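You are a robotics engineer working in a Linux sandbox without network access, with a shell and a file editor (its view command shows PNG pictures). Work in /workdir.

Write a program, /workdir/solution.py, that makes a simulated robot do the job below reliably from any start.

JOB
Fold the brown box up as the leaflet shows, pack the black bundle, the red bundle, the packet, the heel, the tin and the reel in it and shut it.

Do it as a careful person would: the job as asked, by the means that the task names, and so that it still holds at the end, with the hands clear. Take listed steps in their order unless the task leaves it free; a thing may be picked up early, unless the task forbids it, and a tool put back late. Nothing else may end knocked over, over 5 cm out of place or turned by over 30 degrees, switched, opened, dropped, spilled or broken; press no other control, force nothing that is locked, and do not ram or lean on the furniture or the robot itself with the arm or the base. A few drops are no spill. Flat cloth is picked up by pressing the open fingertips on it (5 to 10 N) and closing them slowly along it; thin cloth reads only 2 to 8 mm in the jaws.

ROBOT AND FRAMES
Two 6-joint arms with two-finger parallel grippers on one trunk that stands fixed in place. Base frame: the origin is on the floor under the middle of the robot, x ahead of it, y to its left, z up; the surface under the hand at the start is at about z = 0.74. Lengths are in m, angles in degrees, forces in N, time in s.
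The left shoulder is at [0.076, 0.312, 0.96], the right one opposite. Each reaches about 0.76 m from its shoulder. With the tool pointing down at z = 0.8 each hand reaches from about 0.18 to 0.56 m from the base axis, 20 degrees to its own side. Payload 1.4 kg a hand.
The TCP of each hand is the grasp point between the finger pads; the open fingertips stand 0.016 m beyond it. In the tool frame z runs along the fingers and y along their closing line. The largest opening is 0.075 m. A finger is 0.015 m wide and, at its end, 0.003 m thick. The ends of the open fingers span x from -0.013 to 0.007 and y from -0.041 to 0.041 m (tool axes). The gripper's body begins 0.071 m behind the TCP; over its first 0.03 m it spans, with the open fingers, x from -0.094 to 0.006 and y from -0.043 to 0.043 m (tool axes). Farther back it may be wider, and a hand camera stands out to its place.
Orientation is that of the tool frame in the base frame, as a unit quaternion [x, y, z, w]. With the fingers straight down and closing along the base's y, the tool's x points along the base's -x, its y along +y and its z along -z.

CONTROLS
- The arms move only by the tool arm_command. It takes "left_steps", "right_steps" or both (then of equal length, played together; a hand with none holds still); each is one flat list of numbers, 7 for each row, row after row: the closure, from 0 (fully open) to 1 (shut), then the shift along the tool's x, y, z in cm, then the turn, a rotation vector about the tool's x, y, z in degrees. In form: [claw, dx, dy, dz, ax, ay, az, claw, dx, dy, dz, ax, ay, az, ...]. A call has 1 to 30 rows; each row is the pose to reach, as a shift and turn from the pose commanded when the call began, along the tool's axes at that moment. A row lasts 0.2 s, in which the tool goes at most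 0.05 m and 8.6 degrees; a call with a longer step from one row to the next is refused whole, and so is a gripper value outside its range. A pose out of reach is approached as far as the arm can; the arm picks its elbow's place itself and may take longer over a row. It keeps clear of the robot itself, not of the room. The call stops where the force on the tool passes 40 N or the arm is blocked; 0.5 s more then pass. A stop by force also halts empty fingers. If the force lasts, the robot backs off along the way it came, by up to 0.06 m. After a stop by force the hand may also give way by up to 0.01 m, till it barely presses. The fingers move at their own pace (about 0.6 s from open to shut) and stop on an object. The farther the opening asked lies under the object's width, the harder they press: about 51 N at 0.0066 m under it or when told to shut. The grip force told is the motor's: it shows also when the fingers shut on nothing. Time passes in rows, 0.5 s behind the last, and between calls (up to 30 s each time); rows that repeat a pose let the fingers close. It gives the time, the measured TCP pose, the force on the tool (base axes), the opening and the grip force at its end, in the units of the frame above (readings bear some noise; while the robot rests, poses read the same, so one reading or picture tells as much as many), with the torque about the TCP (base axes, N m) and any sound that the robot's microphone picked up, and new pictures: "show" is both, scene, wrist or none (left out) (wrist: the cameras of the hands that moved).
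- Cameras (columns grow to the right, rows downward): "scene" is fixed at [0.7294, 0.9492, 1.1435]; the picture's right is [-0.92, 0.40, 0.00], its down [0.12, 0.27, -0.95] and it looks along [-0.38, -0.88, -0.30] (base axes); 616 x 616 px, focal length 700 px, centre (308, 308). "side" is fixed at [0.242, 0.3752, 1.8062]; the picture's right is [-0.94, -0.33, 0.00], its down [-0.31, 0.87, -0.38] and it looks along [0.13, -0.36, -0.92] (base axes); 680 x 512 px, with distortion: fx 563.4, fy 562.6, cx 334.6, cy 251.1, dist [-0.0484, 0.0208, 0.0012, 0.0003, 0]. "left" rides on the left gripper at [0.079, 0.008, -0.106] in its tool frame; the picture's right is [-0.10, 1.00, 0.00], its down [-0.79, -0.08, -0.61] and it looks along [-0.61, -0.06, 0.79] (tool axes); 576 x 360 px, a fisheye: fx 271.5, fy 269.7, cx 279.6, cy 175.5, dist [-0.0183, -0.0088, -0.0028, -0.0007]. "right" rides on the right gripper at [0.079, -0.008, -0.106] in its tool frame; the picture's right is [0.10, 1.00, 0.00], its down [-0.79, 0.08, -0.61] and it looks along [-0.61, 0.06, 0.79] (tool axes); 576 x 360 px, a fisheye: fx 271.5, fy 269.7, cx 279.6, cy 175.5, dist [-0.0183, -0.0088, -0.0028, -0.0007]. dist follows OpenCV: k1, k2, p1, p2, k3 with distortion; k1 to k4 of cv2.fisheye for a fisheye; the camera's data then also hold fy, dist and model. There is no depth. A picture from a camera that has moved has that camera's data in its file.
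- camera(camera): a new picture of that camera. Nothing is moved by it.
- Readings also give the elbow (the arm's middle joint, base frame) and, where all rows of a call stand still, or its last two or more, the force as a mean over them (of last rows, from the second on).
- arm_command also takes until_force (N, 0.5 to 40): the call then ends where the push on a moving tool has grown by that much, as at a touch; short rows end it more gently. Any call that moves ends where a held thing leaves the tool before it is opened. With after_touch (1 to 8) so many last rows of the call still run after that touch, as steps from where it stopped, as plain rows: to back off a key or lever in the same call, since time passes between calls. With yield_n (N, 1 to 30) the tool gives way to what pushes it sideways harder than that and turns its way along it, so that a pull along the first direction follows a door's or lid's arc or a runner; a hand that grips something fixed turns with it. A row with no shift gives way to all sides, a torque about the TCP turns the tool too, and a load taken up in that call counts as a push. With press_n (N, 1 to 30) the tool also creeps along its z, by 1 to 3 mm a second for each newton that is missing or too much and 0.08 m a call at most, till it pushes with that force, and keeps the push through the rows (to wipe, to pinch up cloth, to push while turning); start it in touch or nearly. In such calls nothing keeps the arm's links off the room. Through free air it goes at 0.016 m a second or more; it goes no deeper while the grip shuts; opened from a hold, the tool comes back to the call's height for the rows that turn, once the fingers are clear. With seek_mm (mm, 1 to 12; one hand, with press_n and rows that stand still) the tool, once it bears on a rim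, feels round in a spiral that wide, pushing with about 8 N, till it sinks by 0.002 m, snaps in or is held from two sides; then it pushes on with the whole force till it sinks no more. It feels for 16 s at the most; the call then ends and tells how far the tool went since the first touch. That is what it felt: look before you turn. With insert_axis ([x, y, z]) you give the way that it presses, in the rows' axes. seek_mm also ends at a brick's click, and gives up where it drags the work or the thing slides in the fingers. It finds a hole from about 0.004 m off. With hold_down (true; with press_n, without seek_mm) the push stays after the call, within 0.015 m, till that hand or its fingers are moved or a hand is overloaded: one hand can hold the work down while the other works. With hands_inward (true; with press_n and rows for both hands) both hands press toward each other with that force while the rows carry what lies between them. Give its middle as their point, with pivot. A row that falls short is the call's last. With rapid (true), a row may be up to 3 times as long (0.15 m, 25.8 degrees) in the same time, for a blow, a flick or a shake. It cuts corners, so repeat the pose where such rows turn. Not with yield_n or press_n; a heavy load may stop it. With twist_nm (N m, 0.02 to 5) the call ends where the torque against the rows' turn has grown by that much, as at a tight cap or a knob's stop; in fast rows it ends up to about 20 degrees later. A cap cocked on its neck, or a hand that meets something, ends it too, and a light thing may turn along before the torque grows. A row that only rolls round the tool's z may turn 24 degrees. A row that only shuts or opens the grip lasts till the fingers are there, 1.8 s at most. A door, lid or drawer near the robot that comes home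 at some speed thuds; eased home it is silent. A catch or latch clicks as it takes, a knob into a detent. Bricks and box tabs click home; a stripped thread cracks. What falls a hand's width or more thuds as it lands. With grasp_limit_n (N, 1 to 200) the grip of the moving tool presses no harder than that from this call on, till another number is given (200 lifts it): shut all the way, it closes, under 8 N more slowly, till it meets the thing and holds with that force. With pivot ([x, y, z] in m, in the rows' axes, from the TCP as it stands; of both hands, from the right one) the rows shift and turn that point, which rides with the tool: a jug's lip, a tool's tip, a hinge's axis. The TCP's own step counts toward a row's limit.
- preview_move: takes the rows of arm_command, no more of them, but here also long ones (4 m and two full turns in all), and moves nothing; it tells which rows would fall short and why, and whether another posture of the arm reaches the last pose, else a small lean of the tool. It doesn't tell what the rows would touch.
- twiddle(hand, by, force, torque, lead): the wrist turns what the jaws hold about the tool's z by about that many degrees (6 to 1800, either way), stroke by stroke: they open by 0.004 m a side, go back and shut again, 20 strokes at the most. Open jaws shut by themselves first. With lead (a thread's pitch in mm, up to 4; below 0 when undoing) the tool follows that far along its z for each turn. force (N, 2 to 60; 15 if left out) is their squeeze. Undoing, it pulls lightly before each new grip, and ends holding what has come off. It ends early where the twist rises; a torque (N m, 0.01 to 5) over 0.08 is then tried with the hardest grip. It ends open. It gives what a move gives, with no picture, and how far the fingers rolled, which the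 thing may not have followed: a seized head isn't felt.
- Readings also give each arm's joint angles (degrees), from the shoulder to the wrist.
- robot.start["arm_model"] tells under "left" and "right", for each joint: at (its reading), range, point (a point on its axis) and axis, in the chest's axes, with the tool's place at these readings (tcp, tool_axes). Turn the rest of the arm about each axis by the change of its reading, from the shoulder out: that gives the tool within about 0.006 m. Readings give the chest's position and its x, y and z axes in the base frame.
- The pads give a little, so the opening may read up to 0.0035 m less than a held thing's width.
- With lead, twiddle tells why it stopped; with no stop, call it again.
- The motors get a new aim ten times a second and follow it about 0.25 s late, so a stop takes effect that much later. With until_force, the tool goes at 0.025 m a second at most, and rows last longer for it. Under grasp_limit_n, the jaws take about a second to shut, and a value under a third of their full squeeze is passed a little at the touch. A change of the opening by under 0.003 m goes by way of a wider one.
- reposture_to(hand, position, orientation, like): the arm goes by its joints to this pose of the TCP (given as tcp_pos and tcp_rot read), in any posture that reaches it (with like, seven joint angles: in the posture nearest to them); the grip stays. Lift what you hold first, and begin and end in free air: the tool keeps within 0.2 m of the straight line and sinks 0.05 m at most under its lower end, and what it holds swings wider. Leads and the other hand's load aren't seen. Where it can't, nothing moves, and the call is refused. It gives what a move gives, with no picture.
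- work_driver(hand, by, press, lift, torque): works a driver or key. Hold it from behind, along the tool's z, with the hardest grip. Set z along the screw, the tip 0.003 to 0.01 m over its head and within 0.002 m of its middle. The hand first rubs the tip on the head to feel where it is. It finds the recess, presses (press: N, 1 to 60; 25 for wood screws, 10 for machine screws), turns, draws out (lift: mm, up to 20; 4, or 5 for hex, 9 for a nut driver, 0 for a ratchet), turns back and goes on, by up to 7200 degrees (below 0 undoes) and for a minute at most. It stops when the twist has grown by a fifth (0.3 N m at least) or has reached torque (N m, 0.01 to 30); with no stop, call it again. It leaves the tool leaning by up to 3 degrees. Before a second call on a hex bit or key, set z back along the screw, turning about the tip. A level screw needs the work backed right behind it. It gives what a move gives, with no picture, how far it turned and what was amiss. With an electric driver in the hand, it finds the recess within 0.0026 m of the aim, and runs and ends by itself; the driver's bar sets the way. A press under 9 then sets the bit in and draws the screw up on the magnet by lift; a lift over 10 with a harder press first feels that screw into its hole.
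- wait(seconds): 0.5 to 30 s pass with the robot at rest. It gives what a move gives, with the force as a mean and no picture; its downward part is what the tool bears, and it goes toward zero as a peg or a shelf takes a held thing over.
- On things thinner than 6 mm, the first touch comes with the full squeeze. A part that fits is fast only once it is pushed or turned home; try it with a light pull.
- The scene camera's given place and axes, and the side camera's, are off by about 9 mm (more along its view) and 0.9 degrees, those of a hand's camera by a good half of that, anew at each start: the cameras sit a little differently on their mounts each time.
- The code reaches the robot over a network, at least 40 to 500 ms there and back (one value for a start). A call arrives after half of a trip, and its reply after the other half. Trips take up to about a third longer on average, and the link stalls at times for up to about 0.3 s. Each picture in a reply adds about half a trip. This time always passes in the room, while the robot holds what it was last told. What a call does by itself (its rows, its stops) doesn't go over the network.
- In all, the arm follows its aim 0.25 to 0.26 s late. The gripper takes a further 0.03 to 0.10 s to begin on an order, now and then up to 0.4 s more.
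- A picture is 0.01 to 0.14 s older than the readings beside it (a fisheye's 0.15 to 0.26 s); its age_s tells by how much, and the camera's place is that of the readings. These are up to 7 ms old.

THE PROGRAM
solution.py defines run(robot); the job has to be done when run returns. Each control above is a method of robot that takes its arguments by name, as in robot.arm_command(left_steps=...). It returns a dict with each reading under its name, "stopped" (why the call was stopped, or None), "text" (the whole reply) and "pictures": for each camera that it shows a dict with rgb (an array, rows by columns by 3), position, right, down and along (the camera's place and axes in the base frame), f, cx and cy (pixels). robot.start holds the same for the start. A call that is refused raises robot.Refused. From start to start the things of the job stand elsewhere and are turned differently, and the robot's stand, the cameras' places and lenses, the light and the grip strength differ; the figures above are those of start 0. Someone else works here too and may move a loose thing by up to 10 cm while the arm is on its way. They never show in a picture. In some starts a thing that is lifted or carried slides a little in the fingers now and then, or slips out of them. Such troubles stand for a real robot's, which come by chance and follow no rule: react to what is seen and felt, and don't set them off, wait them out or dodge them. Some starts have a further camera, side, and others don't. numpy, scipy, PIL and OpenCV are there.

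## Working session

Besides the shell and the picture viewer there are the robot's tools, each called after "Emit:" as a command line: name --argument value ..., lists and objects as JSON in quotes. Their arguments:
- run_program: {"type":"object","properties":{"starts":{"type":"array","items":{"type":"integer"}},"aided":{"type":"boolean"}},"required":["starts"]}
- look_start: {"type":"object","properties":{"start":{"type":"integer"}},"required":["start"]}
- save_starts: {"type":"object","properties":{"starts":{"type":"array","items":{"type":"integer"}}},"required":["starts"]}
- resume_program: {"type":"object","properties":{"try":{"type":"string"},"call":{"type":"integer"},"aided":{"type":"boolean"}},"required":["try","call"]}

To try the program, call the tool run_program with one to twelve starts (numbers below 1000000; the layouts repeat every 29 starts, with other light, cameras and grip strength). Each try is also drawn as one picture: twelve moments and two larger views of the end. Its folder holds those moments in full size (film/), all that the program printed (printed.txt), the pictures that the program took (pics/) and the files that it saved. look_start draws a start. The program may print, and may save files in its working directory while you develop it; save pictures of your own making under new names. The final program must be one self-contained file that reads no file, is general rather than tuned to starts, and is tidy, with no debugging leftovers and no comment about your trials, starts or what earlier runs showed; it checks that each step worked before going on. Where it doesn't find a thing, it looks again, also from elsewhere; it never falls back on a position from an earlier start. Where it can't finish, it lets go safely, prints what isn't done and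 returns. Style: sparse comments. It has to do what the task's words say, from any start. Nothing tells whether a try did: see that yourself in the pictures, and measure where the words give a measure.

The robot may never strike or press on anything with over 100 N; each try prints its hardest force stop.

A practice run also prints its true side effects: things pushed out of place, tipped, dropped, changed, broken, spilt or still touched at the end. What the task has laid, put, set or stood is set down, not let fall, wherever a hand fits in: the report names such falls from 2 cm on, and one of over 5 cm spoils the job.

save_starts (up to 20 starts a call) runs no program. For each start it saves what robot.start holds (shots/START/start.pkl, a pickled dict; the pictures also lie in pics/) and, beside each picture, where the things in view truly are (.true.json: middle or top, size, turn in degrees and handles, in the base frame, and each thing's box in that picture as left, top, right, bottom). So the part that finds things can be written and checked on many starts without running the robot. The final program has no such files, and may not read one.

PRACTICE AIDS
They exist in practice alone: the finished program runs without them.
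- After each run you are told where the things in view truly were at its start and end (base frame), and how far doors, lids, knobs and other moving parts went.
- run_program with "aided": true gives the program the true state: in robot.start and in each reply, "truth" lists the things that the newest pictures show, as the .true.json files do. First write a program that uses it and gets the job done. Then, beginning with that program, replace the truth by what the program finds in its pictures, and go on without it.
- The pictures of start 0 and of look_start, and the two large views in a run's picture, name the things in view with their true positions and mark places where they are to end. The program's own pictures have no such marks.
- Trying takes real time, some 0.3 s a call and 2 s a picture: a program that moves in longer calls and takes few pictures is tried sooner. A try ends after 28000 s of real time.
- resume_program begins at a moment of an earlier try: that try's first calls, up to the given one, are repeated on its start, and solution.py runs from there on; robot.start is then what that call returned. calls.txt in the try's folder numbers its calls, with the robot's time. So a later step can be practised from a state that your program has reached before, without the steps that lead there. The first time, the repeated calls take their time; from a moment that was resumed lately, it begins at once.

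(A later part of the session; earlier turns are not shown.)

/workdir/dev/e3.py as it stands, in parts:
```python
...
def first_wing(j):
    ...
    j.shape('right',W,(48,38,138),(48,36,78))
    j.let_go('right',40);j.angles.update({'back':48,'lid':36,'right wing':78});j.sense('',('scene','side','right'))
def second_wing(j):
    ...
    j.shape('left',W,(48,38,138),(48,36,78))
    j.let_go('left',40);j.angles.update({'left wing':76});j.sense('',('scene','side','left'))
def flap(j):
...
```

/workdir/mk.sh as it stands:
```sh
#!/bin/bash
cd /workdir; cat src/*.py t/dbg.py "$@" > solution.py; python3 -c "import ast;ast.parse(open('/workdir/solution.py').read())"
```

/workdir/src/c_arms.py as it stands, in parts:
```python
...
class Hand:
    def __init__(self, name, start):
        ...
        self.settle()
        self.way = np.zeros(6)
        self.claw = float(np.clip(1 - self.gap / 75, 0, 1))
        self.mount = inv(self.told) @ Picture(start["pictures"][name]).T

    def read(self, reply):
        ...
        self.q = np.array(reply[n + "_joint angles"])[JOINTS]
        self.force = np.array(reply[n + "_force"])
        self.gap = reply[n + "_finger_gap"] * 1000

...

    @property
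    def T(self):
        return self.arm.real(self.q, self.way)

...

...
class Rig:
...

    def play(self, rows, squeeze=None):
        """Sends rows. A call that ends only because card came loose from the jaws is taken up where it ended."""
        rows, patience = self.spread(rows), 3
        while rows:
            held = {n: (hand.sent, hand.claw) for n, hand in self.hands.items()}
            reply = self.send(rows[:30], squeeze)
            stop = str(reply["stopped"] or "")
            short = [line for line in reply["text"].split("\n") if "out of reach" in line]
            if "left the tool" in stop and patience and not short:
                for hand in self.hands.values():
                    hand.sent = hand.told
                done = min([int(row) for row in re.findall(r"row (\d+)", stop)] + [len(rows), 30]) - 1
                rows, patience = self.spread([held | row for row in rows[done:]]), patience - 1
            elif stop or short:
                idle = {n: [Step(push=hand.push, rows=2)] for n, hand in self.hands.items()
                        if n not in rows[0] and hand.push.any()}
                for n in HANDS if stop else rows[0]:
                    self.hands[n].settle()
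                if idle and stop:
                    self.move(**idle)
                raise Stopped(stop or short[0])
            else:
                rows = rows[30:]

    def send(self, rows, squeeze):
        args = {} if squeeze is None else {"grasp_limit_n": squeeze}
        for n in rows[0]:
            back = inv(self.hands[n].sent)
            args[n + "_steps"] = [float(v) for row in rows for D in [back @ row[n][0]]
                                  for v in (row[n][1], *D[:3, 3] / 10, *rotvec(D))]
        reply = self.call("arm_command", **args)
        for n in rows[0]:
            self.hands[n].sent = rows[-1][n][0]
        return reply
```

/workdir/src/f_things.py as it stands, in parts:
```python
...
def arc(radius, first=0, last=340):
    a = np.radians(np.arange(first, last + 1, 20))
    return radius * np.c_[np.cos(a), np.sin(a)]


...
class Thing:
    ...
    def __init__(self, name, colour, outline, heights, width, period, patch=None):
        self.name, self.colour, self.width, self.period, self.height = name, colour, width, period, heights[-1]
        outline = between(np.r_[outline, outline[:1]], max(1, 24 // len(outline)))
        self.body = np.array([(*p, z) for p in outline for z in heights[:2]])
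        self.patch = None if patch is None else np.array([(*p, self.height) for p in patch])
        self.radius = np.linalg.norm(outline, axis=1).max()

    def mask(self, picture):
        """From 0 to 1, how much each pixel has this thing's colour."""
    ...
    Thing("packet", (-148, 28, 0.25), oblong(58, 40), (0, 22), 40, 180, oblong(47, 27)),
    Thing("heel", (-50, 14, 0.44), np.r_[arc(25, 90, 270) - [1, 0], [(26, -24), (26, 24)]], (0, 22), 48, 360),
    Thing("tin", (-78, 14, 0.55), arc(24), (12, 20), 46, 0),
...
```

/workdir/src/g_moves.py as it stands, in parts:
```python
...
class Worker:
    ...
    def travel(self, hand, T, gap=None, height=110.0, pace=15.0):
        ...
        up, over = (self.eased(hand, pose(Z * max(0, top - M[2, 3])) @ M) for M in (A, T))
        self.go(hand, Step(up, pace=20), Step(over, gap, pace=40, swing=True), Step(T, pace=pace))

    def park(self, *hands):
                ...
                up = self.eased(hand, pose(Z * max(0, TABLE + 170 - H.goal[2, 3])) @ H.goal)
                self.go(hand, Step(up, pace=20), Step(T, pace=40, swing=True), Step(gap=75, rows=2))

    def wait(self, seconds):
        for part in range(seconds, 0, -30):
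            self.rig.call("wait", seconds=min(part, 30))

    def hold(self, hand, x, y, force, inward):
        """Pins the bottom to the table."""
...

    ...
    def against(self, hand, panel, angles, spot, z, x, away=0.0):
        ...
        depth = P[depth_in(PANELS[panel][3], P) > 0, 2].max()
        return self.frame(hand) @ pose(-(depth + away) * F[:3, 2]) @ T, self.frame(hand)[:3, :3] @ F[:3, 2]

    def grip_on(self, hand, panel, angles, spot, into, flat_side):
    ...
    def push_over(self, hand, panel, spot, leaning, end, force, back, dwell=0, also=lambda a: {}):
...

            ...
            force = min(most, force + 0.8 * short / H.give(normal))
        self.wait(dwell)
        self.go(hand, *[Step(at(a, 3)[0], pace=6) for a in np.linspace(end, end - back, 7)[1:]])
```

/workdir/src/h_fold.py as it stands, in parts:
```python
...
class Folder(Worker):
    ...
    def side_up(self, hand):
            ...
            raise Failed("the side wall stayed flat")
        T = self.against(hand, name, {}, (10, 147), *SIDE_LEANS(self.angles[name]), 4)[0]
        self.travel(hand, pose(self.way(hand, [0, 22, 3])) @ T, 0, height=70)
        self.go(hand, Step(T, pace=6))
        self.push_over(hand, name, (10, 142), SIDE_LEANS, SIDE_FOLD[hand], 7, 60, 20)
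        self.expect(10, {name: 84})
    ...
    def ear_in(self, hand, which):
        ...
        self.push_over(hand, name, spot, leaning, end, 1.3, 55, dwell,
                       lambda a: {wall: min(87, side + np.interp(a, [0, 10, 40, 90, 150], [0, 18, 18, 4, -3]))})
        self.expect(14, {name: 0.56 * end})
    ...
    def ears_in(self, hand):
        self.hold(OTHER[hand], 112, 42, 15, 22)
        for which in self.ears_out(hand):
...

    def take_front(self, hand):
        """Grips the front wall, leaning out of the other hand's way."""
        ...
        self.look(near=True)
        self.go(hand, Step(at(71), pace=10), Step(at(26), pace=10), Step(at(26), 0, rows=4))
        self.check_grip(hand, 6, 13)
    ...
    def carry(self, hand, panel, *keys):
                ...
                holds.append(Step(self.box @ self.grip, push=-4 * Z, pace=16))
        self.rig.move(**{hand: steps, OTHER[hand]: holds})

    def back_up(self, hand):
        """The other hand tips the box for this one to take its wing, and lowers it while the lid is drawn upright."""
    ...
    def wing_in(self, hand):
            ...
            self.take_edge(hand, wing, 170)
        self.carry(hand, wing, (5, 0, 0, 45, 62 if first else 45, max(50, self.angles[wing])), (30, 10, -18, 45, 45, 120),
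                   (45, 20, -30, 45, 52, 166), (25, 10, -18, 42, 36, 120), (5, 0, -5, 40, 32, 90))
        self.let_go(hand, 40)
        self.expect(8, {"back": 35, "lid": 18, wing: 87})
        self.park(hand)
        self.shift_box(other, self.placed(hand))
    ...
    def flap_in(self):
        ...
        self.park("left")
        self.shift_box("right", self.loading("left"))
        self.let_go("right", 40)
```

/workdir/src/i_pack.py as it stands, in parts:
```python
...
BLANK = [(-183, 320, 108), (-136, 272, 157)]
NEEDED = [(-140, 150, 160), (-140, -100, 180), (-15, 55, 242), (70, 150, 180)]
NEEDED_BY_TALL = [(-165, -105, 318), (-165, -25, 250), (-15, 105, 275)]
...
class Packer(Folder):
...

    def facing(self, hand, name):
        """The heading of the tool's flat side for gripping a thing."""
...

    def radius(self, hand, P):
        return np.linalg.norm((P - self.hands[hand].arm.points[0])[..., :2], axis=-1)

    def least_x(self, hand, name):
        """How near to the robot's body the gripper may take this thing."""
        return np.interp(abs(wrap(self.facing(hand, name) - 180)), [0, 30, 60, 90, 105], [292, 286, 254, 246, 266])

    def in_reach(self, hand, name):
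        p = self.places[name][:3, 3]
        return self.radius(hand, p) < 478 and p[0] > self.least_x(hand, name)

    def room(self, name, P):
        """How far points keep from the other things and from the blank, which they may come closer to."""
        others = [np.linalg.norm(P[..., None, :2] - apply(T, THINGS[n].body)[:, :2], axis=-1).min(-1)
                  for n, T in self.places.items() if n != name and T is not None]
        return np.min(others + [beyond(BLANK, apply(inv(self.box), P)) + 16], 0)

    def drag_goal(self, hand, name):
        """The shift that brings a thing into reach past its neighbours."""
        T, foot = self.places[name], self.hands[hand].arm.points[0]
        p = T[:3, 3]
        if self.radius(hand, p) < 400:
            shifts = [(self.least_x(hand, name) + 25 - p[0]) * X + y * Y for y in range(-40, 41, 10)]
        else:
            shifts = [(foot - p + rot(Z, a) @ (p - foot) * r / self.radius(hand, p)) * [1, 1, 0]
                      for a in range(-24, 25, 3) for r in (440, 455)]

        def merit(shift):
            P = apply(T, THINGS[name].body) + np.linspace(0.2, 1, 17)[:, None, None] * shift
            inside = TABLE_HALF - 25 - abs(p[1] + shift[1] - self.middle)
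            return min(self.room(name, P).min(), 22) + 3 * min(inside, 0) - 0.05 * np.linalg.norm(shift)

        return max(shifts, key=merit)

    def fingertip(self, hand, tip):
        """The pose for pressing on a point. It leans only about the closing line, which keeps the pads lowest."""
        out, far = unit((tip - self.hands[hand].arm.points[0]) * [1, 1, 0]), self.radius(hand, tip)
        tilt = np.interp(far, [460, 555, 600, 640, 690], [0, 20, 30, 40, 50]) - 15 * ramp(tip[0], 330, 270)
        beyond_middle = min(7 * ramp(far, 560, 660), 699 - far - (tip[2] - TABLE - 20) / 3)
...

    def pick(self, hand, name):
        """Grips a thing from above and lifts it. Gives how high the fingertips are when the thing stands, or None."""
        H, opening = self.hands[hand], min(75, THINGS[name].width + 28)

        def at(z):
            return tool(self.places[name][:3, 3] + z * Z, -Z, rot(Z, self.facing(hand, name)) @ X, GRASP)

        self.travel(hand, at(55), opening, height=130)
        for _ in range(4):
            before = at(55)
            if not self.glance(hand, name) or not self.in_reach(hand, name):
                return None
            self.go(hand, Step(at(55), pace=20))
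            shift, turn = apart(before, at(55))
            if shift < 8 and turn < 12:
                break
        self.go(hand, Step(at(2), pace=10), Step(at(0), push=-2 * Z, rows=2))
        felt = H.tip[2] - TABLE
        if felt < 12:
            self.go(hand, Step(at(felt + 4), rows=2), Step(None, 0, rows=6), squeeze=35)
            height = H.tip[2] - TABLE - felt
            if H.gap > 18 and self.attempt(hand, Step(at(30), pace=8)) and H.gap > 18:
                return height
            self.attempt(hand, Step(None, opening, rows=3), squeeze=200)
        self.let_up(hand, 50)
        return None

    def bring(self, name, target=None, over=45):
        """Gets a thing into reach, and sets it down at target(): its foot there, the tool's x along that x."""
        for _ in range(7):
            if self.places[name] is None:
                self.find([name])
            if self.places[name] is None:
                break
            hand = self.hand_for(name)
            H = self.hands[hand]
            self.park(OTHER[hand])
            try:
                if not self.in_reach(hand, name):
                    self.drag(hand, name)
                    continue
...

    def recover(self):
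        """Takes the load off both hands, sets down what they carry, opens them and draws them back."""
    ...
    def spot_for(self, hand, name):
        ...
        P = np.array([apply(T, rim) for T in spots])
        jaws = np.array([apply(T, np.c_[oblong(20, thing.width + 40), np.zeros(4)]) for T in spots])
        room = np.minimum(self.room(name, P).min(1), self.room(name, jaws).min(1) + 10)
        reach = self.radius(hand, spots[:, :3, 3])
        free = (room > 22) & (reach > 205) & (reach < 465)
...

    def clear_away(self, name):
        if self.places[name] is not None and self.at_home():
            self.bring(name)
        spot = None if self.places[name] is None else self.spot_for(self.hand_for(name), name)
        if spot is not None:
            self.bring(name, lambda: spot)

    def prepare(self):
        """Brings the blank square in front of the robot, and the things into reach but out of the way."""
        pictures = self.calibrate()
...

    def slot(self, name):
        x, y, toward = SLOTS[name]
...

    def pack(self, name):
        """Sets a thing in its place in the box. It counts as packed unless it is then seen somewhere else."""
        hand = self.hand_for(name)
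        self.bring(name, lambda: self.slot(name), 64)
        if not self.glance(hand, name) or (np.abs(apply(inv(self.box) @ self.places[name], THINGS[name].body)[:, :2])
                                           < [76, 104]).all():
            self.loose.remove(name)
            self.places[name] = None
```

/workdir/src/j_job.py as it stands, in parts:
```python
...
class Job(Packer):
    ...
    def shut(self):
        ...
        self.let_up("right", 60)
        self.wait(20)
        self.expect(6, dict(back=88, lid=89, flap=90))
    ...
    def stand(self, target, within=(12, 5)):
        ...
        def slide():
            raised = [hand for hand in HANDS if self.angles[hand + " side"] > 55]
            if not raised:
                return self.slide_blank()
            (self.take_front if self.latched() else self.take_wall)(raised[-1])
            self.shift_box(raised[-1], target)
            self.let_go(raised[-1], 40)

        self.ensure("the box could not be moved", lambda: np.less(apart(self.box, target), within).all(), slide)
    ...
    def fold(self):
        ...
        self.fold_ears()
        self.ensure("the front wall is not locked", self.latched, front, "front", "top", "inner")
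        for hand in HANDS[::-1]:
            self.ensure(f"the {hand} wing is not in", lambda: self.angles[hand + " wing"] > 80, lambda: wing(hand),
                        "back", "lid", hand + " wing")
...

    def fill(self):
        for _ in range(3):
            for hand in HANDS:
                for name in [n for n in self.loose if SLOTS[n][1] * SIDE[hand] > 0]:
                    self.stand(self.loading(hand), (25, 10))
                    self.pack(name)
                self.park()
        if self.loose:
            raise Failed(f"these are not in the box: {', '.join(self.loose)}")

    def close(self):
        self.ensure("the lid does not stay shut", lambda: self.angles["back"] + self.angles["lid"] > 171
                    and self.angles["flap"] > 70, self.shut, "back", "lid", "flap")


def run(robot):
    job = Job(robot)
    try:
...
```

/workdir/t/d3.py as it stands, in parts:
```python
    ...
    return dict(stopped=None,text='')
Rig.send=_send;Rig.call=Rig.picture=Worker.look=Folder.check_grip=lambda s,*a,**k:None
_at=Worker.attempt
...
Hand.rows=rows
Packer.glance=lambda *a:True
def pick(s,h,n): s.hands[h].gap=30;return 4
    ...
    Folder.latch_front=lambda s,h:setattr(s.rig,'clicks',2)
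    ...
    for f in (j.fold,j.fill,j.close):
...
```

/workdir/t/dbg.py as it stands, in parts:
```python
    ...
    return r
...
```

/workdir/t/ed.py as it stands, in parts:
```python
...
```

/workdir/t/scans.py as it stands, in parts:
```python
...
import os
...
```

Emit:
run_program --starts '[11]' --aided true

```text
start 11: the program ran to its end; ended at 53 s after 19 calls; force stops 0; side effects: none; picture: runs/086_start11/film.png
truly, at the start (base frame, m): brown box middle [0.445, -0.01, 0.741], turned -90.0 degrees; black bundle middle [0.456, 0.185, 0.75], turned -95.0 degrees; brown box inside top [0.446, -0.01, 0.743], turned -90.0 degrees; red bundle middle [0.347, -0.236, 0.75], turned -147.0 degrees; packet middle [0.728, 0.161, 0.751], turned -18.0 degrees; heel middle [0.566, -0.228, 0.751], turned -13.0 degrees; tin middle [0.74, -0.229, 0.75], turned 52.0 degrees; reel middle [0.549, 0.257, 0.755], turned -16.0 degrees; yellow duster middle [0.423, -0.627, 0.74]; brown box right front ear middle [0.339, -0.14, 0.741], turned to -0.0 degrees (shut 90.0, open 0.0); brown box left front ear middle [0.34, 0.122, 0.741], turned to -0.0 degrees (shut 90.0, open 0.0)
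truly, at the end (base frame, m): brown box middle [0.445, -0.01, 0.741], turned -90.0 degrees; black bundle middle [0.456, 0.185, 0.75], turned -95.0 degrees; brown box inside top [0.446, -0.01, 0.743], turned -90.0 degrees; red bundle middle [0.347, -0.236, 0.75], turned -147.0 degrees; packet middle [0.728, 0.161, 0.751], turned -18.0 degrees; heel middle [0.566, -0.228, 0.751], turned -13.0 degrees; tin middle [0.74, -0.229, 0.75], turned 52.0 degrees; reel middle [0.549, 0.257, 0.755], turned -16.0 degrees; brown box right front ear middle [0.339, -0.14, 0.741], turned to -0.0 degrees (shut 90.0, open 0.0); brown box right side middle [0.444, -0.141, 0.741], turned to 0.0 degrees (shut 90.0, open 0.0); brown box right back ear middle [0.547, -0.141, 0.741], turned to 0.0 degrees (shut 90.0, open 0.0); brown box front wall middle [0.341, -0.009, 0.741], turned to -0.0 degrees (shut 90.0, open 0.0); brown box left front ear middle [0.34, 0.122, 0.741], turned to -0.0 degrees (shut 90.0, open 0.0); brown box wall top middle [0.313, -0.009, 0.741], turned to -0.0 degrees (shut 90.0, open 0.0); brown box inner wall middle [0.286, -0.009, 0.741], turned to -0.0 degrees (shut 90.0, open 0.0); brown box left side middle [0.445, 0.121, 0.741], turned to 0.0 degrees (shut 90.0, open 0.0)
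truly, parts that move: brown box right front ear turns from 90 (shut) to 0 (open) degrees: -0 at the start, -0 to -0 on the way, -0 at the end; brown box left front ear turns from 90 (shut) to 0 (open) degrees: -0 at the start, -0 to -0 on the way, -0 at the end; brown box left side turns from 90 (shut) to 0 (open) degrees: 0 at the start, 0 to 0 on the way, 0 at the end; brown box left back ear turns from 90 (shut) to 0 (open) degrees: 0 at the start, 0 to 0 on the way, 0 at the end; brown box front wall turns from 90 (shut) to 0 (open) degrees: -0 at the start, -0 to -0 on the way, -0 at the end; brown box wall top turns from 90 (shut) to 0 (open) degrees: -0 at the start, -0 to -0 on the way, -0 at the end; brown box inner wall turns from 90 (shut) to 0 (open) degrees: -0 at the start, -0 to -0 on the way, -0 at the end; brown box back wall turns from 90 (shut) to 0 (open) degrees: -0 at the start, -0 to -0 on the way, -0 at the end
clean 12 [-0.4 -0.3 -0.  -0.5  0.2  0.1] [ 2.4 -1.9  1.2]
clean -12 [ 0.2 -0.2  0.3  0.1  0.3 -0.4] [-1.6 -0.1  0.5]
time_s: 18.0
 ["right hand out of reach, approached as far as the arm can: row 20 (row 20: the arm would meet the robot's body; short by 0.005 m and 0.0 degrees)"]
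after short 12 [-0.8 -1.7  1.3 -1.   0.1  0.4] [-0.1 -4.8  3.9]
after short -12 [-0.2 -1.9  2.3 -1.1  0.1 -0.2] [-4.2 -3.1  1.4]
spoilt 12 [-2.2  1.2 -2.5  0.9 -4.7 -0.7] [6.3 2.5 2.7]
spoilt -12 [-1.6  1.2 -2.6  1.6 -4.2 -1.8] [3.7 2.9 3.6]
time_s: 33.9

[-0.6  1.1 -1.7  1.3 -0.3 -1.6]
after reposture 12 [-0.3 -0.1 -0.1 -0.3  0.5  0.2] [ 2.6 -2.   0.7]
after reposture -12 [ 0.1 -0.4  0.5  0.1 -0.6 -0.5] [-2.7  1.3  0.4]
after mid short 12 [-0.4  0.1 -0.4 -0.2 -0.5  0.1] [2.1 0.6 0.7]
after mid short -12 [ 0.1 -0.2  0.3  0.1  0.3 -0.4] [-1.6 -0.8  0.6]
```

```bash
cd /workdir
python3 - <<'E'
exec(open('t/ed.py').read())
C='src/c_arms.py'
sub(C,'''        self.way = np.zeros(6)
''','''        self.way, self.astray = np.zeros(6), False
''')
sub(C,'''        self.force = np.array(reply[n + "_force"])
''','''        self.force = np.array(reply[n + "_force"])
''')
cut(C,'    def play(self','    def send(self','''    def play(self, rows, squeeze=None):
        """Sends rows. A call that ends only because card came loose from the jaws is taken up where it ended."""
        rows, patience = self.spread(rows), 3
        while rows:
            held = {n: (hand.sent, hand.claw) for n, hand in self.hands.items()}
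            reply = self.send(rows[:30], squeeze)
            stop = str(reply["stopped"] or "")
            if "left the tool" in stop and patience:
                for hand in self.hands.values():
                    hand.sent = hand.told
                done = min([int(row) for row in re.findall(r"row (\\d+)", stop)] + [len(rows), 30]) - 1
                rows, patience = self.spread([held | row for row in rows[done:]]), patience - 1
                continue
            if stop:
                self.halt(stop, rows[0])
            for name, why in re.findall(r"(left|right) hand out of reach(.*)", reply["text"]):
                self.hands[name].fell_short(len(rows) <= 30)
                if any(float(far) > 0.02 for far in re.findall(r"short by ([\\d.]+) m", why)):
                    raise Stopped(f"the {name} arm fell short")
            rows = self.spread(rows[30:]) if rows[30:] else []

    def halt(self, why, moving=()):
        """A stop takes the load off both hands; one that was only holding the work presses again."""
        idle = {n: [Step(push=hand.push, rows=2)] for n, hand in self.hands.items() if n not in moving and hand.push.any()}
        for hand in self.hands.values():
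            hand.settle()
        if idle and moving:
            self.move(**idle)
        raise Stopped(why)

    def wait(self, seconds):
        stop = self.call("wait", seconds=seconds)["stopped"]
        if stop:
            self.halt(stop)

    def resync(self, name):
        """Rows are relative, so a command that the robot has altered is given anew as an absolute pose."""
        hand = self.hands[name]
        if hand.astray or np.abs(hand.q - hand.aim).max() > 1.6:
            self.call("reposture_to", hand=name, position=list(hand.sent[:3, 3] / 1000),
                      orientation=list(Rotation.from_matrix(hand.sent[:3, :3]).as_quat()), like=list(np.insert(hand.q, 2, 0)))
            hand.astray = False

''')
sub(C,'''    @property
    def T(self):''','''    def fell_short(self, at_the_end):
        """Estimates the pose that the robot has commanded in place of one out of reach."""
        self.sent, self.astray = self.told @ inv(self.arm.fk(self.aim)) @ self.sent if at_the_end else self.told, True
        if at_the_end:
            self.aim = self.q

    @property
    def T(self):''')
# moves
sub(G,'''        self.go(hand, Step(up, pace=20), Step(over, gap, pace=40, swing=True), Step(T, pace=pace))
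''','''        if self.hands[hand].astray:
            self.go(hand, Step(up, pace=20))
            self.rig.resync(hand)
        self.go(hand, Step(up, pace=20), Step(over, gap, pace=40, swing=True), Step(T, pace=pace))
''')
cut(G,'''                self.go(hand, Step(up, pace=20), Step(T, pace=40, swing=True), Step(gap=75, rows=2))''','''    def hold(''','''                self.go(hand, Step(up, pace=20), Step(T, pace=40, swing=True), Step(gap=75, rows=2))
                self.rig.resync(hand)

''')
sub(G,'''        self.wait(dwell)
''','''        if dwell:
            self.rig.wait(dwell)
''')
sub(G,'''        return self.frame(hand) @ pose(-(depth + away) * F[:3, 2]) @ T, self.frame(hand)[:3, :3] @ F[:3, 2]
''','''        T = pose(-(depth + away) * F[:3, 2]) @ T
        T = T @ pose(Z * max(0, 3.5 - apply(T, FINGERS)[:, 2].min()) / T[2, 2])
        return self.frame(hand) @ T, self.frame(hand)[:3, :3] @ F[:3, 2]
''')
sub(J,'self.wait(20)','self.rig.wait(20)')
# folding
cut(H,'''        T = self.against(hand, name, {}, (10, 147)''','''        self.push_over(hand, name, (10, 142)''','''
        def under(out):
            return pose(self.way(hand, out * Y)) @ self.against(hand, name, {}, (10, 147), *SIDE_LEANS(0), 2)[0]

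        self.travel(hand, pose(4 * Z) @ under(22), 0, height=70)
        self.look(near=True)
        self.rig.move(**{hand: [Step(under(18), pace=4), Step(under(0), pace=5)],
                         other: [Step(push=self.way(hand, [0, 3.5, -21]), rows=2)]})
''')
sub(H,'''lambda a: {wall: min(87, side + np.interp(a, [0, 10, 40, 90, 150], [0, 18, 18, 4, -3]))})''',
'''lambda a: {wall: min(side + np.interp(a, [0, 10, 40, 90, 150], [0, 18, 18, 4, -3]),
                                           np.interp(a, [35, 70], [87, 77]))})''')
sub(H,'self.hold(OTHER[hand], 112, 42, 15, 22)','self.hold(OTHER[hand], 112, 42, 19, 22)')
sub(H,'def take_front(self, hand):','def take_front(self, hand, low=26):')
sub(H,'Step(at(26), pace=10), Step(at(26), 0, rows=4)','Step(at(low), pace=10), Step(at(low), 0, rows=4)')
cut(H,'''        self.carry(hand, wing, (5, 0, 0, 45''','''        self.let_go(hand, 40)
        self.expect(8, {"back": 35''','''        self.carry(hand, wing, (5, 0, 0, 45, 62 if first else 45, max(50, self.angles[wing])), (30, 10, -18, 45, 45, 120),
                   (45, 20, -30, 45, 52, 174))
        self.rig.wait(15)
        self.carry(hand, wing, (25, 10, -18, 42, 36, 120), (5, 0, -5, 40, 32, 92))
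''')
sub(H,'''        self.rig.move(**{hand: steps, OTHER[hand]: holds})
''','''        self.rig.move(**{hand: steps, OTHER[hand]: holds})
        self.angles.update(zip(("back", "lid", panel), keys[-1][3:]))
''')
sub(H,'''self.shift_box("right", self.loading("left"))''','''self.shift_box("right", self.placed("left", 10))''')
sub(J,'''            raised = [hand for hand in HANDS if self.angles[hand + " side"] > 55]
            if not raised:
                return self.slide_blank()
            (self.take_front if self.latched() else self.take_wall)(raised[-1])
            self.shift_box(raised[-1], target)
            self.let_go(raised[-1], 40)
''','''            raised = [hand for hand in HANDS if self.angles[hand + " side"] > 68]
            if not raised:
                return self.slide_blank()
            hand = max(raised, key=lambda h: min(apply(B, MIRROR[h] * [-76, 200, 0])[0] for B in (self.box, target)))
            self.park(OTHER[hand])
            if self.latched() and apply(self.box, MIRROR[hand] * [-76, 130, 0])[0] > 240:
                self.take_front(hand, 31)
            else:
                self.take_wall(hand)
            self.shift_box(hand, target)
            self.let_go(hand, 40)
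''')
sub(J,'''"front", "top", "inner")
''','''"front", "top", "inner")
        self.expect(1, dict(front=90, top=82, inner=98))
''')
E
```

```text
(no output)
```

```bash
cd /workdir && python3 - <<'E'
exec(open('t/ed.py').read())
sub(J,'if self.angles[hand + " side"] > 68]','if self.angles[hand + " side"] > 55]')
F='src/f_things.py'
sub(F,"return radius * np.c_[np.cos(a), np.sin(a)]","return radius * np.c_[np.cos(a), -np.sin(a)]")
sub(F,"[(26, -24), (26, 24)]]","[(26, 24), (26, -24)]]")
sub(F,'''        outline = between(np.r_[outline, outline[:1]], max(1, 24 // len(outline)))
''','''        self.outline, outline = outline, between(np.r_[outline, outline[:1]], max(1, 24 // len(outline)))
''')
sub(F,'''        self.radius = np.linalg.norm(outline, axis=1).max()
''','''        self.radius = np.linalg.norm(outline, axis=1).max()
        self.jaws = np.array([(x, s * (width / 2 + y), 0) for x in (-24, -14, -4, 7) for y in (3, 11) for s in (1, -1)])
''')
sub(I,'''NEEDED = [''','''FOLDED = [(-96, 250, 124)]
NEEDED = [''')
cut(I,'    def facing(self','    def fingertip(self','''    def radius(self, hand, P):
        return np.linalg.norm((P - self.hands[hand].arm.points[0])[..., :2], axis=-1)

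    def room(self, name, P):
        """How far points keep from the other things and from the box. The flat blank may be overlapped a little."""
        others = [-depth_in(THINGS[n].outline, apply(inv(T), P)) for n, T in self.places.items() if n != name and T is not None]
        return np.min(others + [beyond(BLANK if self.angles["back"] < 15 else FOLDED, apply(inv(self.box), P)) + 16], 0)

    def grasp(self, hand, name, T):
        """For a thing at T: the room that the jaws have, below zero if it can't be gripped, and the tool's heading."""
        thing, p = THINGS[name], T[:3, 3]
        toward = heading(self.hands[hand].arm.points[0] - p)
        headings = [toward + wrap(heading(T[:3, 0]) - toward, 180)] if thing.period else \\
            180 - SIDE[hand] * np.array([20, 45, 70, 0, 90, -25])
        options = [(min(10, self.room(name, apply(pose(p, rot(Z, a)), thing.jaws)).min()), a) for a in headings
                   if p[0] > np.interp(abs(wrap(a - 180)), [0, 30, 60, 90, 105], [292, 286, 254, 246, 266])
                   and 190 < self.radius(hand, p) < 478]
        return max(options, key=lambda option: option[0], default=(-20, None))

    def in_reach(self, hand, name):
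        return self.places[name] is not None and self.grasp(hand, name, self.places[name])[0] > 0

    def drag_goal(self, hand, name):
        """The shift that brings a thing past its neighbours to where it can be gripped."""
        T = self.places[name]
        goals = np.array([(x, self.middle + y, TABLE) for x in range(270, 540, 12) for y in range(-294, 295, 12)])
        goals = goals[(self.radius(hand, goals) < 456) & (self.room(name, goals) > 20) & (goals[:, 0] > self.edge + 40)]

        def merit(goal):
            shift = goal - T[:3, 3]
            room = self.room(name, apply(T, THINGS[name].body) + np.linspace(0.2, 1, 17)[:, None, None] * shift)
            grip = min(self.grasp(hand, name, pose(shift + x * X) @ T)[0] for x in (-15, 0))
            return (min(room.min(), 20) + 0.3 * min(room[-1].min(), 35) + 2 * grip - 0.06 * np.linalg.norm(shift)
                    + min(TABLE_HALF - 45 - abs(goal[1] - self.middle), 0))

        return max(goals[np.argsort(np.linalg.norm(goals - T[:3, 3], axis=1))[:250]], key=merit) - T[:3, 3]

''')
cut(I,'    def pick(self','    def recover(self','''    def pick(self, hand, name):
        """Grips a thing from above and lifts it. Gives how high the fingertips are when the thing stands, or None."""
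        H, thing = self.hands[hand], THINGS[name]
        room, toward = self.grasp(hand, name, self.places[name])

        def at(z):
            return tool(self.places[name][:3, 3] + z * Z, -Z, rot(Z, toward) @ X, GRASP)

        self.travel(hand, at(55), min(75, thing.width + 28), height=130)
        for _ in range(4):
            before = at(55)
            if not self.glance(hand, name) or not self.in_reach(hand, name):
                return None
            room, toward = self.grasp(hand, name, self.places[name])
            opening = min(75, thing.width + 12 + 1.6 * room)
            self.go(hand, Step(at(55), opening, pace=20))
            shift, turn = apart(before, at(55))
            if shift < 8 and turn < 12:
                break
        self.go(hand, Step(at(2), pace=10), Step(at(0), push=-2 * Z, rows=2))
        felt = H.tip[2] - TABLE
        if felt < 12:
            self.go(hand, Step(at(felt + 4), rows=2), Step(None, 0, rows=6), squeeze=35)
            height = H.tip[2] - TABLE - felt
            if H.gap > 18 and self.attempt(hand, Step(at(30), pace=8)) and H.gap > 18:
                return height
            self.attempt(hand, Step(None, opening, rows=3), squeeze=200)
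        self.let_up(hand, 50)
        return None

    def set_down(self, hand, target, height, over):
        """Carries the held thing `over` mm above the table to target(hand), and feels for a place where it stands."""
        H, goal = self.hands[hand], target(hand)

        def at(z, aside=(0, 0)):
            return tool(goal[:3, 3] + [*aside, height + z], -Z, goal[:3, 0], GRASP)

        self.travel(hand, at(over - 15), height=over + height + GRASP[2], pace=10)
        goal = target(hand)
        self.go(hand, Step(at(over - 15), pace=8))
        for aside in ((0, 0), (0, 7), (0, -7), (7, 0), (-7, 0), (0, 0)):
            self.check_grip(hand, 18, 65)
            self.go(hand, Step(at(max(28, H.tip[2] - TABLE - 30), aside), pace=8), Step(at(28, aside), pace=8),
                    Step(at(1, aside), pace=5), Step(at(0, aside), push=-1.5 * Z, rows=2))
            if H.tip[2] < goal[2, 3] + height + 11:
                break
        self.attempt(hand, Step(H.T), Step(None, H.gap + 9, rows=3), squeeze=200)
        self.let_up(hand, over - 10)
        return goal

    def bring(self, name, target, over=48):
        """Sets a thing down at target(hand): its foot there, the tool's x along that x."""
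        for _ in range(8):
            if self.places[name] is None:
                self.find([name])
            if self.places[name] is None:
                break
            hand = self.hand_for(name)
            self.park(OTHER[hand])
            try:
                if not self.in_reach(hand, name):
                    self.drag(hand, name)
                elif (height := self.pick(hand, name)) is not None:
                    self.places[name] = self.set_down(hand, target, height, over)
                    return hand
            except Failed:
                self.recover()
                self.places[name] = None
        raise Failed(f"the {name} could not be moved")

''')
sub(I,'''        jaws = np.array([apply(T, np.c_[oblong(20, thing.width + 40), np.zeros(4)]) for T in spots])
        room = np.minimum(self.room(name, P).min(1), self.room(name, jaws).min(1) + 10)
''','''        jaws = np.array([apply(T, thing.jaws) for T in spots])
        room = np.minimum(self.room(name, P).min(1), self.room(name, jaws).min(1) + 5)
''')
cut(I,'    def clear_away(self','    def prepare(self','''    def clear_away(self, name):
        spot = None if self.places[name] is None else self.spot_for(self.hand_for(name), name)
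        if spot is not None:
            self.bring(name, lambda hand: spot)

''')
sub(I,"and the things into reach but out of the way","and the things out of its way")
cut(I,'    def slot(self',None,'''    def pack(self, name):
        """Sets a thing in its place in the box. It counts as packed unless it is then seen somewhere else."""
        def slot(hand):
            self.look(near=True)
            return self.frame(hand) @ pose([*SLOTS[name][:2], 3], rot(Z, SLOTS[name][2]))

        hand = self.bring(name, slot, 80)
        self.look(near=True)
        if not self.glance(hand, name) or self.in_box(self.places[name], hand):
            self.loose.remove(name)
            self.places[name] = None

    def in_box(self, T, hand):
        return (np.abs(apply(inv(self.frame(hand)), T[:3, 3])[:2]) < [68, 98]).all()
''')
cut(J,'    def fill(self','    def close(self','''    def fill(self):
        """Packs one side's things, the near ones first, then the other side's, and looks whether any is left."""
        for _ in range(3):
            for hand in HANDS:
                while own := [n for n in self.loose if SLOTS[n][1] * SIDE[hand] > 0]:
                    self.stand(self.loading(hand), (25, 10))
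                    self.pack(max(own, key=lambda n: self.in_reach(self.hand_for(n), n)))
                self.park()
            self.locate(SLOTS, self.survey(SURVEY[1:]))
            self.look()
            self.loose = [n for n, T in self.places.items() if T is not None and not self.in_box(T, "left")]
            self.places = {n: T if n in self.loose else None for n, T in self.places.items()}
            if not self.loose:
                return
        raise Failed(f"these are not in the box: {', '.join(self.loose)}")

''')
E
grep -n "facing\|least_x" src/*.py t/x4.py t/d3.py
```

```text
src/e_track.py:79:        facing, parent_facing = (-np.sign((n * view).sum(1, keepdims=True)) for n in (normal, parent))
src/e_track.py:81:        corner = np.where(crease[:, None], 1.2 * unit(normal + parent) * np.where(facing == parent_facing, facing, -1),
src/e_track.py:82:                          normal * facing * ~cut_shows[:, None])
```

```bash
cd /workdir && python3 - <<'E'
exec(open('t/ed.py').read())
sub(J,'''                while own := [n for n in self.loose if SLOTS[n][1] * SIDE[hand] > 0]:
                    self.stand(self.loading(hand), (25, 10))
                    self.pack(max(own, key=lambda n: self.in_reach(self.hand_for(n), n)))
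''','''                own = [name for name in self.loose if SLOTS[name][1] * SIDE[hand] > 0]
                while own:
                    self.stand(self.loading(hand), (25, 10))
                    own.sort(key=lambda name: not self.in_reach(self.hand_for(name), name))
                    self.pack(own.pop(0))
''')
sub('t/dbg.py',"""    for l in r['text'].split('\\n'):
""","""    if control != 'camera': open('replies.txt', 'a').write(f"#{D['calls']} {control} " + ' | '.join(l for l in r['text'].split('\\n') if not l.startswith(('chest', 'left_elbow', 'right_elbow', 'truth')) and 'torque' not in l and '_rot' not in l)[:1200] + '\\n')
    if control == 'reposture_to': print('   RESYNC', D['calls'], a['hand'])
    if control == 'wait':
        if r['stopped']: print('   WAITSTOP', r['stopped'])
        status('   waited', ('side', 'ear') if not self.clicks else ('wing', 'lid', 'back wall', 'flap'))
    for l in r['text'].split('\\n'):
""")
sub('t/dbg.py',"str(r['stopped'] or short[0][50:])[:110]); return r","str(r['stopped'] or short[0][58:])[:80], *[(self.hands[n].tip - [0, 0, TABLE]).round() for n in rows[0]]); return r")
sub('t/x4.py',"trace(Packer,'slide_blank','drag','pick',keys=())","trace(Packer,'slide_blank','drag','pick','set_down',keys=())")
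sub('t/x4.py',"MAXREC=3","MAXREC=5")
sub('t/d3.py',"Rig.call=Rig.picture=","Rig.wait=Rig.resync=Rig.call=Rig.picture=")
sub('t/d3.py',"Packer.glance=lambda *a:True","Packer.glance=lambda *a:True;Packer.locate=lambda s,*a:s.places.update(dict.fromkeys(SLOTS));Worker.picture=lambda *a:None")
sub('t/d3.py',"j.places={n:on_table(380,np.sign(SLOTS[n][1])*230) for n in SLOTS}","j.places={n:on_table(x,np.sign(SLOTS[n][1])*230) for n,x in zip(SLOTS,(720,320,480,320,700,480))}")
E
./mk.sh t/x4.py; time python3 t/d3.py "[(355,-30),(362,30)]" 2>&1 | tail -15 | cut -c1-400
```

```text
355 -30 {'r:carry<wing_in': (-99, 0), 'l:carry<wing_in': (-99, 0), 'r:shift_box<flap_in': (5, 5)}
362 30 {'r:let_up<ear_in': (5, 3), 'r:raise_front<front_up': (2, 3), 'r:carry<wing_in': (-99, 0), 'l:carry<wing_in': (-99, 0), 'l:travel<lower_lid': (0, 2)}
real	0m20.075s
user	0m19.780s
sys	0m0.281s
```

```bash
cd /workdir && cat > /tmp/a.py <<'E'
exec(open('/workdir/t/off.py').read())
class _R:
    start=ST
j=Job(_R());j.angles.update({'front':90,'top':82,'inner':98,'left side':89,'right side':89,'left front ear':90,'right front ear':90,'left back ear':97,'right back ear':97,'right wing':85})
G=tool(MIRROR['right']*[-75.7,80,26],*[MIRROR['right']*v for v in lean(0,44,90)])
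for hx,hy in ((355,-30),(362,30)):
  j.home=on_table(hx,hy)
  for key in ((45,20,-30,45,52,166),(45,20,-30,45,52,175),(45,20,-30,45,60,175),(45,20,-34,45,52,175),(45,35,-30,45,52,175),(35,20,-30,45,52,175),(45,20,-30,52,52,175),(45,20,-30,45,44,175),(55,20,-38,45,52,175)):
    j.box=j.placed('left',*key[:3]);T=j.edge_pose('left','left wing',*key[3:]);q,room=HH['left'].arm.solve(T)
    check(f'{hy} {key} {q.round()}',j.box,{**j.angles,'back':key[3],'lid':key[4],'left wing':key[5]},near=4,left=(T,2),right=(j.box@G,9))
E
python3 /tmp/a.py | cut -c1-250
```

```text
-30 (45, 20, -30, 45, 52, 166) [ 45.  58.  48.  69. 151.  92.] | L room 19 tip-lid -0 tip-flap 1 tip-Lwing -1 finger-lid -1 finger-flap -1 body-flap -1 cam-Rwing -1 | R room 28 tip-front -0 tip-top -0 tip-inner -0 tip-Rfear 3 finger-front -0 finger-t
-30 (45, 20, -30, 45, 52, 175) [ 45.  69.  27.  93. 149. 109.] | L room -inf q[ 45.  69.  27.  93. 149. 109.] tip-lid -1 tip-flap 1 tip-Lwing -1 finger-lid 1 finger-flap 1 body-flap -1 cam-lid -0 cam-Rwing -1 | R room 28 tip-front -0 tip-top -0 tip-i
-30 (45, 20, -30, 45, 60, 175) [ 46.  59.  46.  79. 151. 112.] | L room 6 q[ 46.  59.  46.  79. 151. 112.] tip-lid -1 tip-flap 1 tip-Lwing -1 finger-lid 1 finger-flap 1 body-flap -1 cam-lid -0 cam-Rwing -1 | R room 28 tip-front -0 tip-top -0 tip-inne
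-30 (45, 20, -34, 45, 52, 175) [ 45.  69.  27.  88. 150. 102.] | L room -inf q[ 45.  69.  27.  88. 150. 102.] tip-lid -1 tip-flap 1 tip-Lwing -1 finger-lid 1 finger-flap 1 body-flap -1 cam-lid -0 cam-Rwing -1 | R room 29 tip-front -0 tip-top -0 tip-i
-30 (45, 35, -30, 45, 52, 175) [ 44.  82.   2. 106. 150. 107.] | L room -inf q[ 44.  82.   2. 106. 150. 107.] tip-lid -1 tip-flap 1 tip-Lwing -1 finger-lid 1 finger-flap 1 body-flap -1 cam-lid -0 cam-Rwing -1 | R room 31 tip-front -0 tip-top -0 tip-i
-30 (35, 20, -30, 45, 52, 175) [ 46.  68.  28.  95. 149. 111.] | L room -inf q[ 46.  68.  28.  95. 149. 111.] tip-lid -1 tip-flap 1 tip-Lwing -1 finger-lid 1 finger-flap 1 body-flap -1 cam-lid -0 cam-Rwing -1 | R room 26 tip-front -0 tip-top -0 tip-i
-30 (45, 20, -30, 52, 52, 175) [ 46.  60.  44.  81. 151. 112.] | L room 6 q[ 46.  60.  44.  81. 151. 112.] tip-lid -1 tip-flap 1 tip-Lwing -1 finger-lid 1 finger-flap 1 body-flap -1 cam-lid -0 cam-Rwing -1 | R room 28 tip-front -0 tip-top -0 tip-inne
-30 (45, 20, -30, 45, 44, 175) [ 44.  82.   2. 110. 148. 106.] | L room -inf q[ 44.  82.   2. 110. 148. 106.] tip-lid -1 tip-flap 1 tip-Lwing -1 finger-lid 1 finger-flap 1 body-flap -1 cam-lid -0 cam-Rwing -1 | R room 28 tip-front -0 tip-top -0 tip-i
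-30 (55, 20, -38, 45, 52, 175) [ 45.  84.   2.  97. 150.  94.] | L room -inf q[ 45.  84.   2.  97. 150.  94.] tip-lid -1 tip-flap 1 tip-Lwing -1 finger-lid 1 finger-flap 1 body-flap -1 cam-lid -0 cam-Rwing -1 | R room 31 tip-front -0 tip-top -0 tip-i
30 (45, 20, -30, 45, 52, 166) [ 43.  54.  56.  62. 151.  88.] | L room 26 tip-lid -0 tip-flap 1 tip-Lwing -1 finger-lid -1 finger-flap -1 body-flap -1 cam-Rwing -1 | R room 32 tip-front -0 tip-top -0 tip-inner -0 tip-Rfear 3 finger-front -0 finger-to
30 (45, 20, -30, 45, 52, 175) [ 43.  81.   2. 103. 150. 105.] | L room -inf q[ 43.  81.   2. 103. 150. 105.] tip-lid -1 tip-flap 1 tip-Lwing -1 finger-lid 1 finger-flap 1 body-flap -1 cam-lid -0 cam-Rwing -1 | R room 32 tip-front -0 tip-top -0 tip-in
30 (45, 20, -30, 45, 60, 175) [ 44.  55.  55.  71. 151. 107.] | L room 11 tip-lid -1 tip-flap 1 tip-Lwing -1 finger-lid 1 finger-flap 1 body-flap -1 cam-lid -0 cam-Rwing -1 | R room 32 tip-front -0 tip-top -0 tip-inner -0 tip-Rfear 3 finger-front -0 
30 (45, 20, -34, 45, 52, 175) [ 43.  71.  21.  88. 150.  99.] | L room -0 q[ 43.  71.  21.  88. 150.  99.] tip-lid -1 tip-flap 1 tip-Lwing -1 finger-lid 1 finger-flap 1 body-flap -1 cam-lid -0 cam-Rwing -1 | R room 33 tip-front -0 tip-top -0 tip-inne
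30 (45, 35, -30, 45, 52, 175) [ 42.  68.  27.  89. 150. 103.] | L room -1 q[ 42.  68.  27.  89. 150. 103.] tip-lid -1 tip-flap 1 tip-Lwing -1 finger-lid 1 finger-flap 1 body-flap -1 cam-lid -0 cam-Rwing -1 | R room 35 tip-front -0 tip-top -0 tip-inne
30 (35, 20, -30, 45, 52, 175) [ 44.  80.   4. 104. 150. 107.] | L room -inf q[ 44.  80.   4. 104. 150. 107.] tip-lid -1 tip-flap 1 tip-Lwing -1 finger-lid 1 finger-flap 1 body-flap -1 cam-lid -0 cam-Rwing -1 | R room 31 tip-front -0 tip-top -0 tip-in
30 (45, 20, -30, 52, 52, 175) [ 44.  55.  53.  73. 151. 107.] | L room 11 tip-lid -1 tip-flap 1 tip-Lwing -1 finger-lid 1 finger-flap 1 body-flap -1 cam-lid -0 cam-Rwing -1 | R room 32 tip-front -0 tip-top -0 tip-inner -0 tip-Rfear 3 finger-front -0 
30 (45, 20, -30, 45, 44, 175) [ 42.  81.   3. 108. 148. 103.] | L room -inf q[ 42.  81.   3. 108. 148. 103.] tip-lid -1 tip-flap 1 tip-Lwing -1 finger-lid 1 finger-flap 1 body-flap -1 cam-lid -0 cam-Rwing -1 | R room 32 tip-front -0 tip-top -0 tip-in
30 (55, 20, -38, 45, 52, 175) [ 43.  66.  31.  76. 150.  90.] | L room 12 tip-lid -1 tip-flap 1 tip-Lwing -1 finger-lid 1 finger-flap 1 body-flap -1 cam-lid -0 cam-Rwing -1 | R room 36 tip-front -0 tip-top -0 tip-inner -0 tip-Rfear 3 finger-front -0 
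```

```bash
cd /workdir && python3 - <<'E'
exec(open('t/ed.py').read())
sub(H,'''(45, 20, -30, 45, 52, 174))
        self.rig.wait(15)''','''(45, 20, -30, 45, 54, 167))
        self.rig.wait(30)''')
E
./mk.sh t/x4.py; time python3 t/d3.py "[(355,-30)]" 2>&1 | tail -15 | cut -c1-400
```

```text
355 -30 {'r:shift_box<flap_in': (5, 5)}
real	0m13.108s
user	0m13.183s
sys	0m0.132s
```

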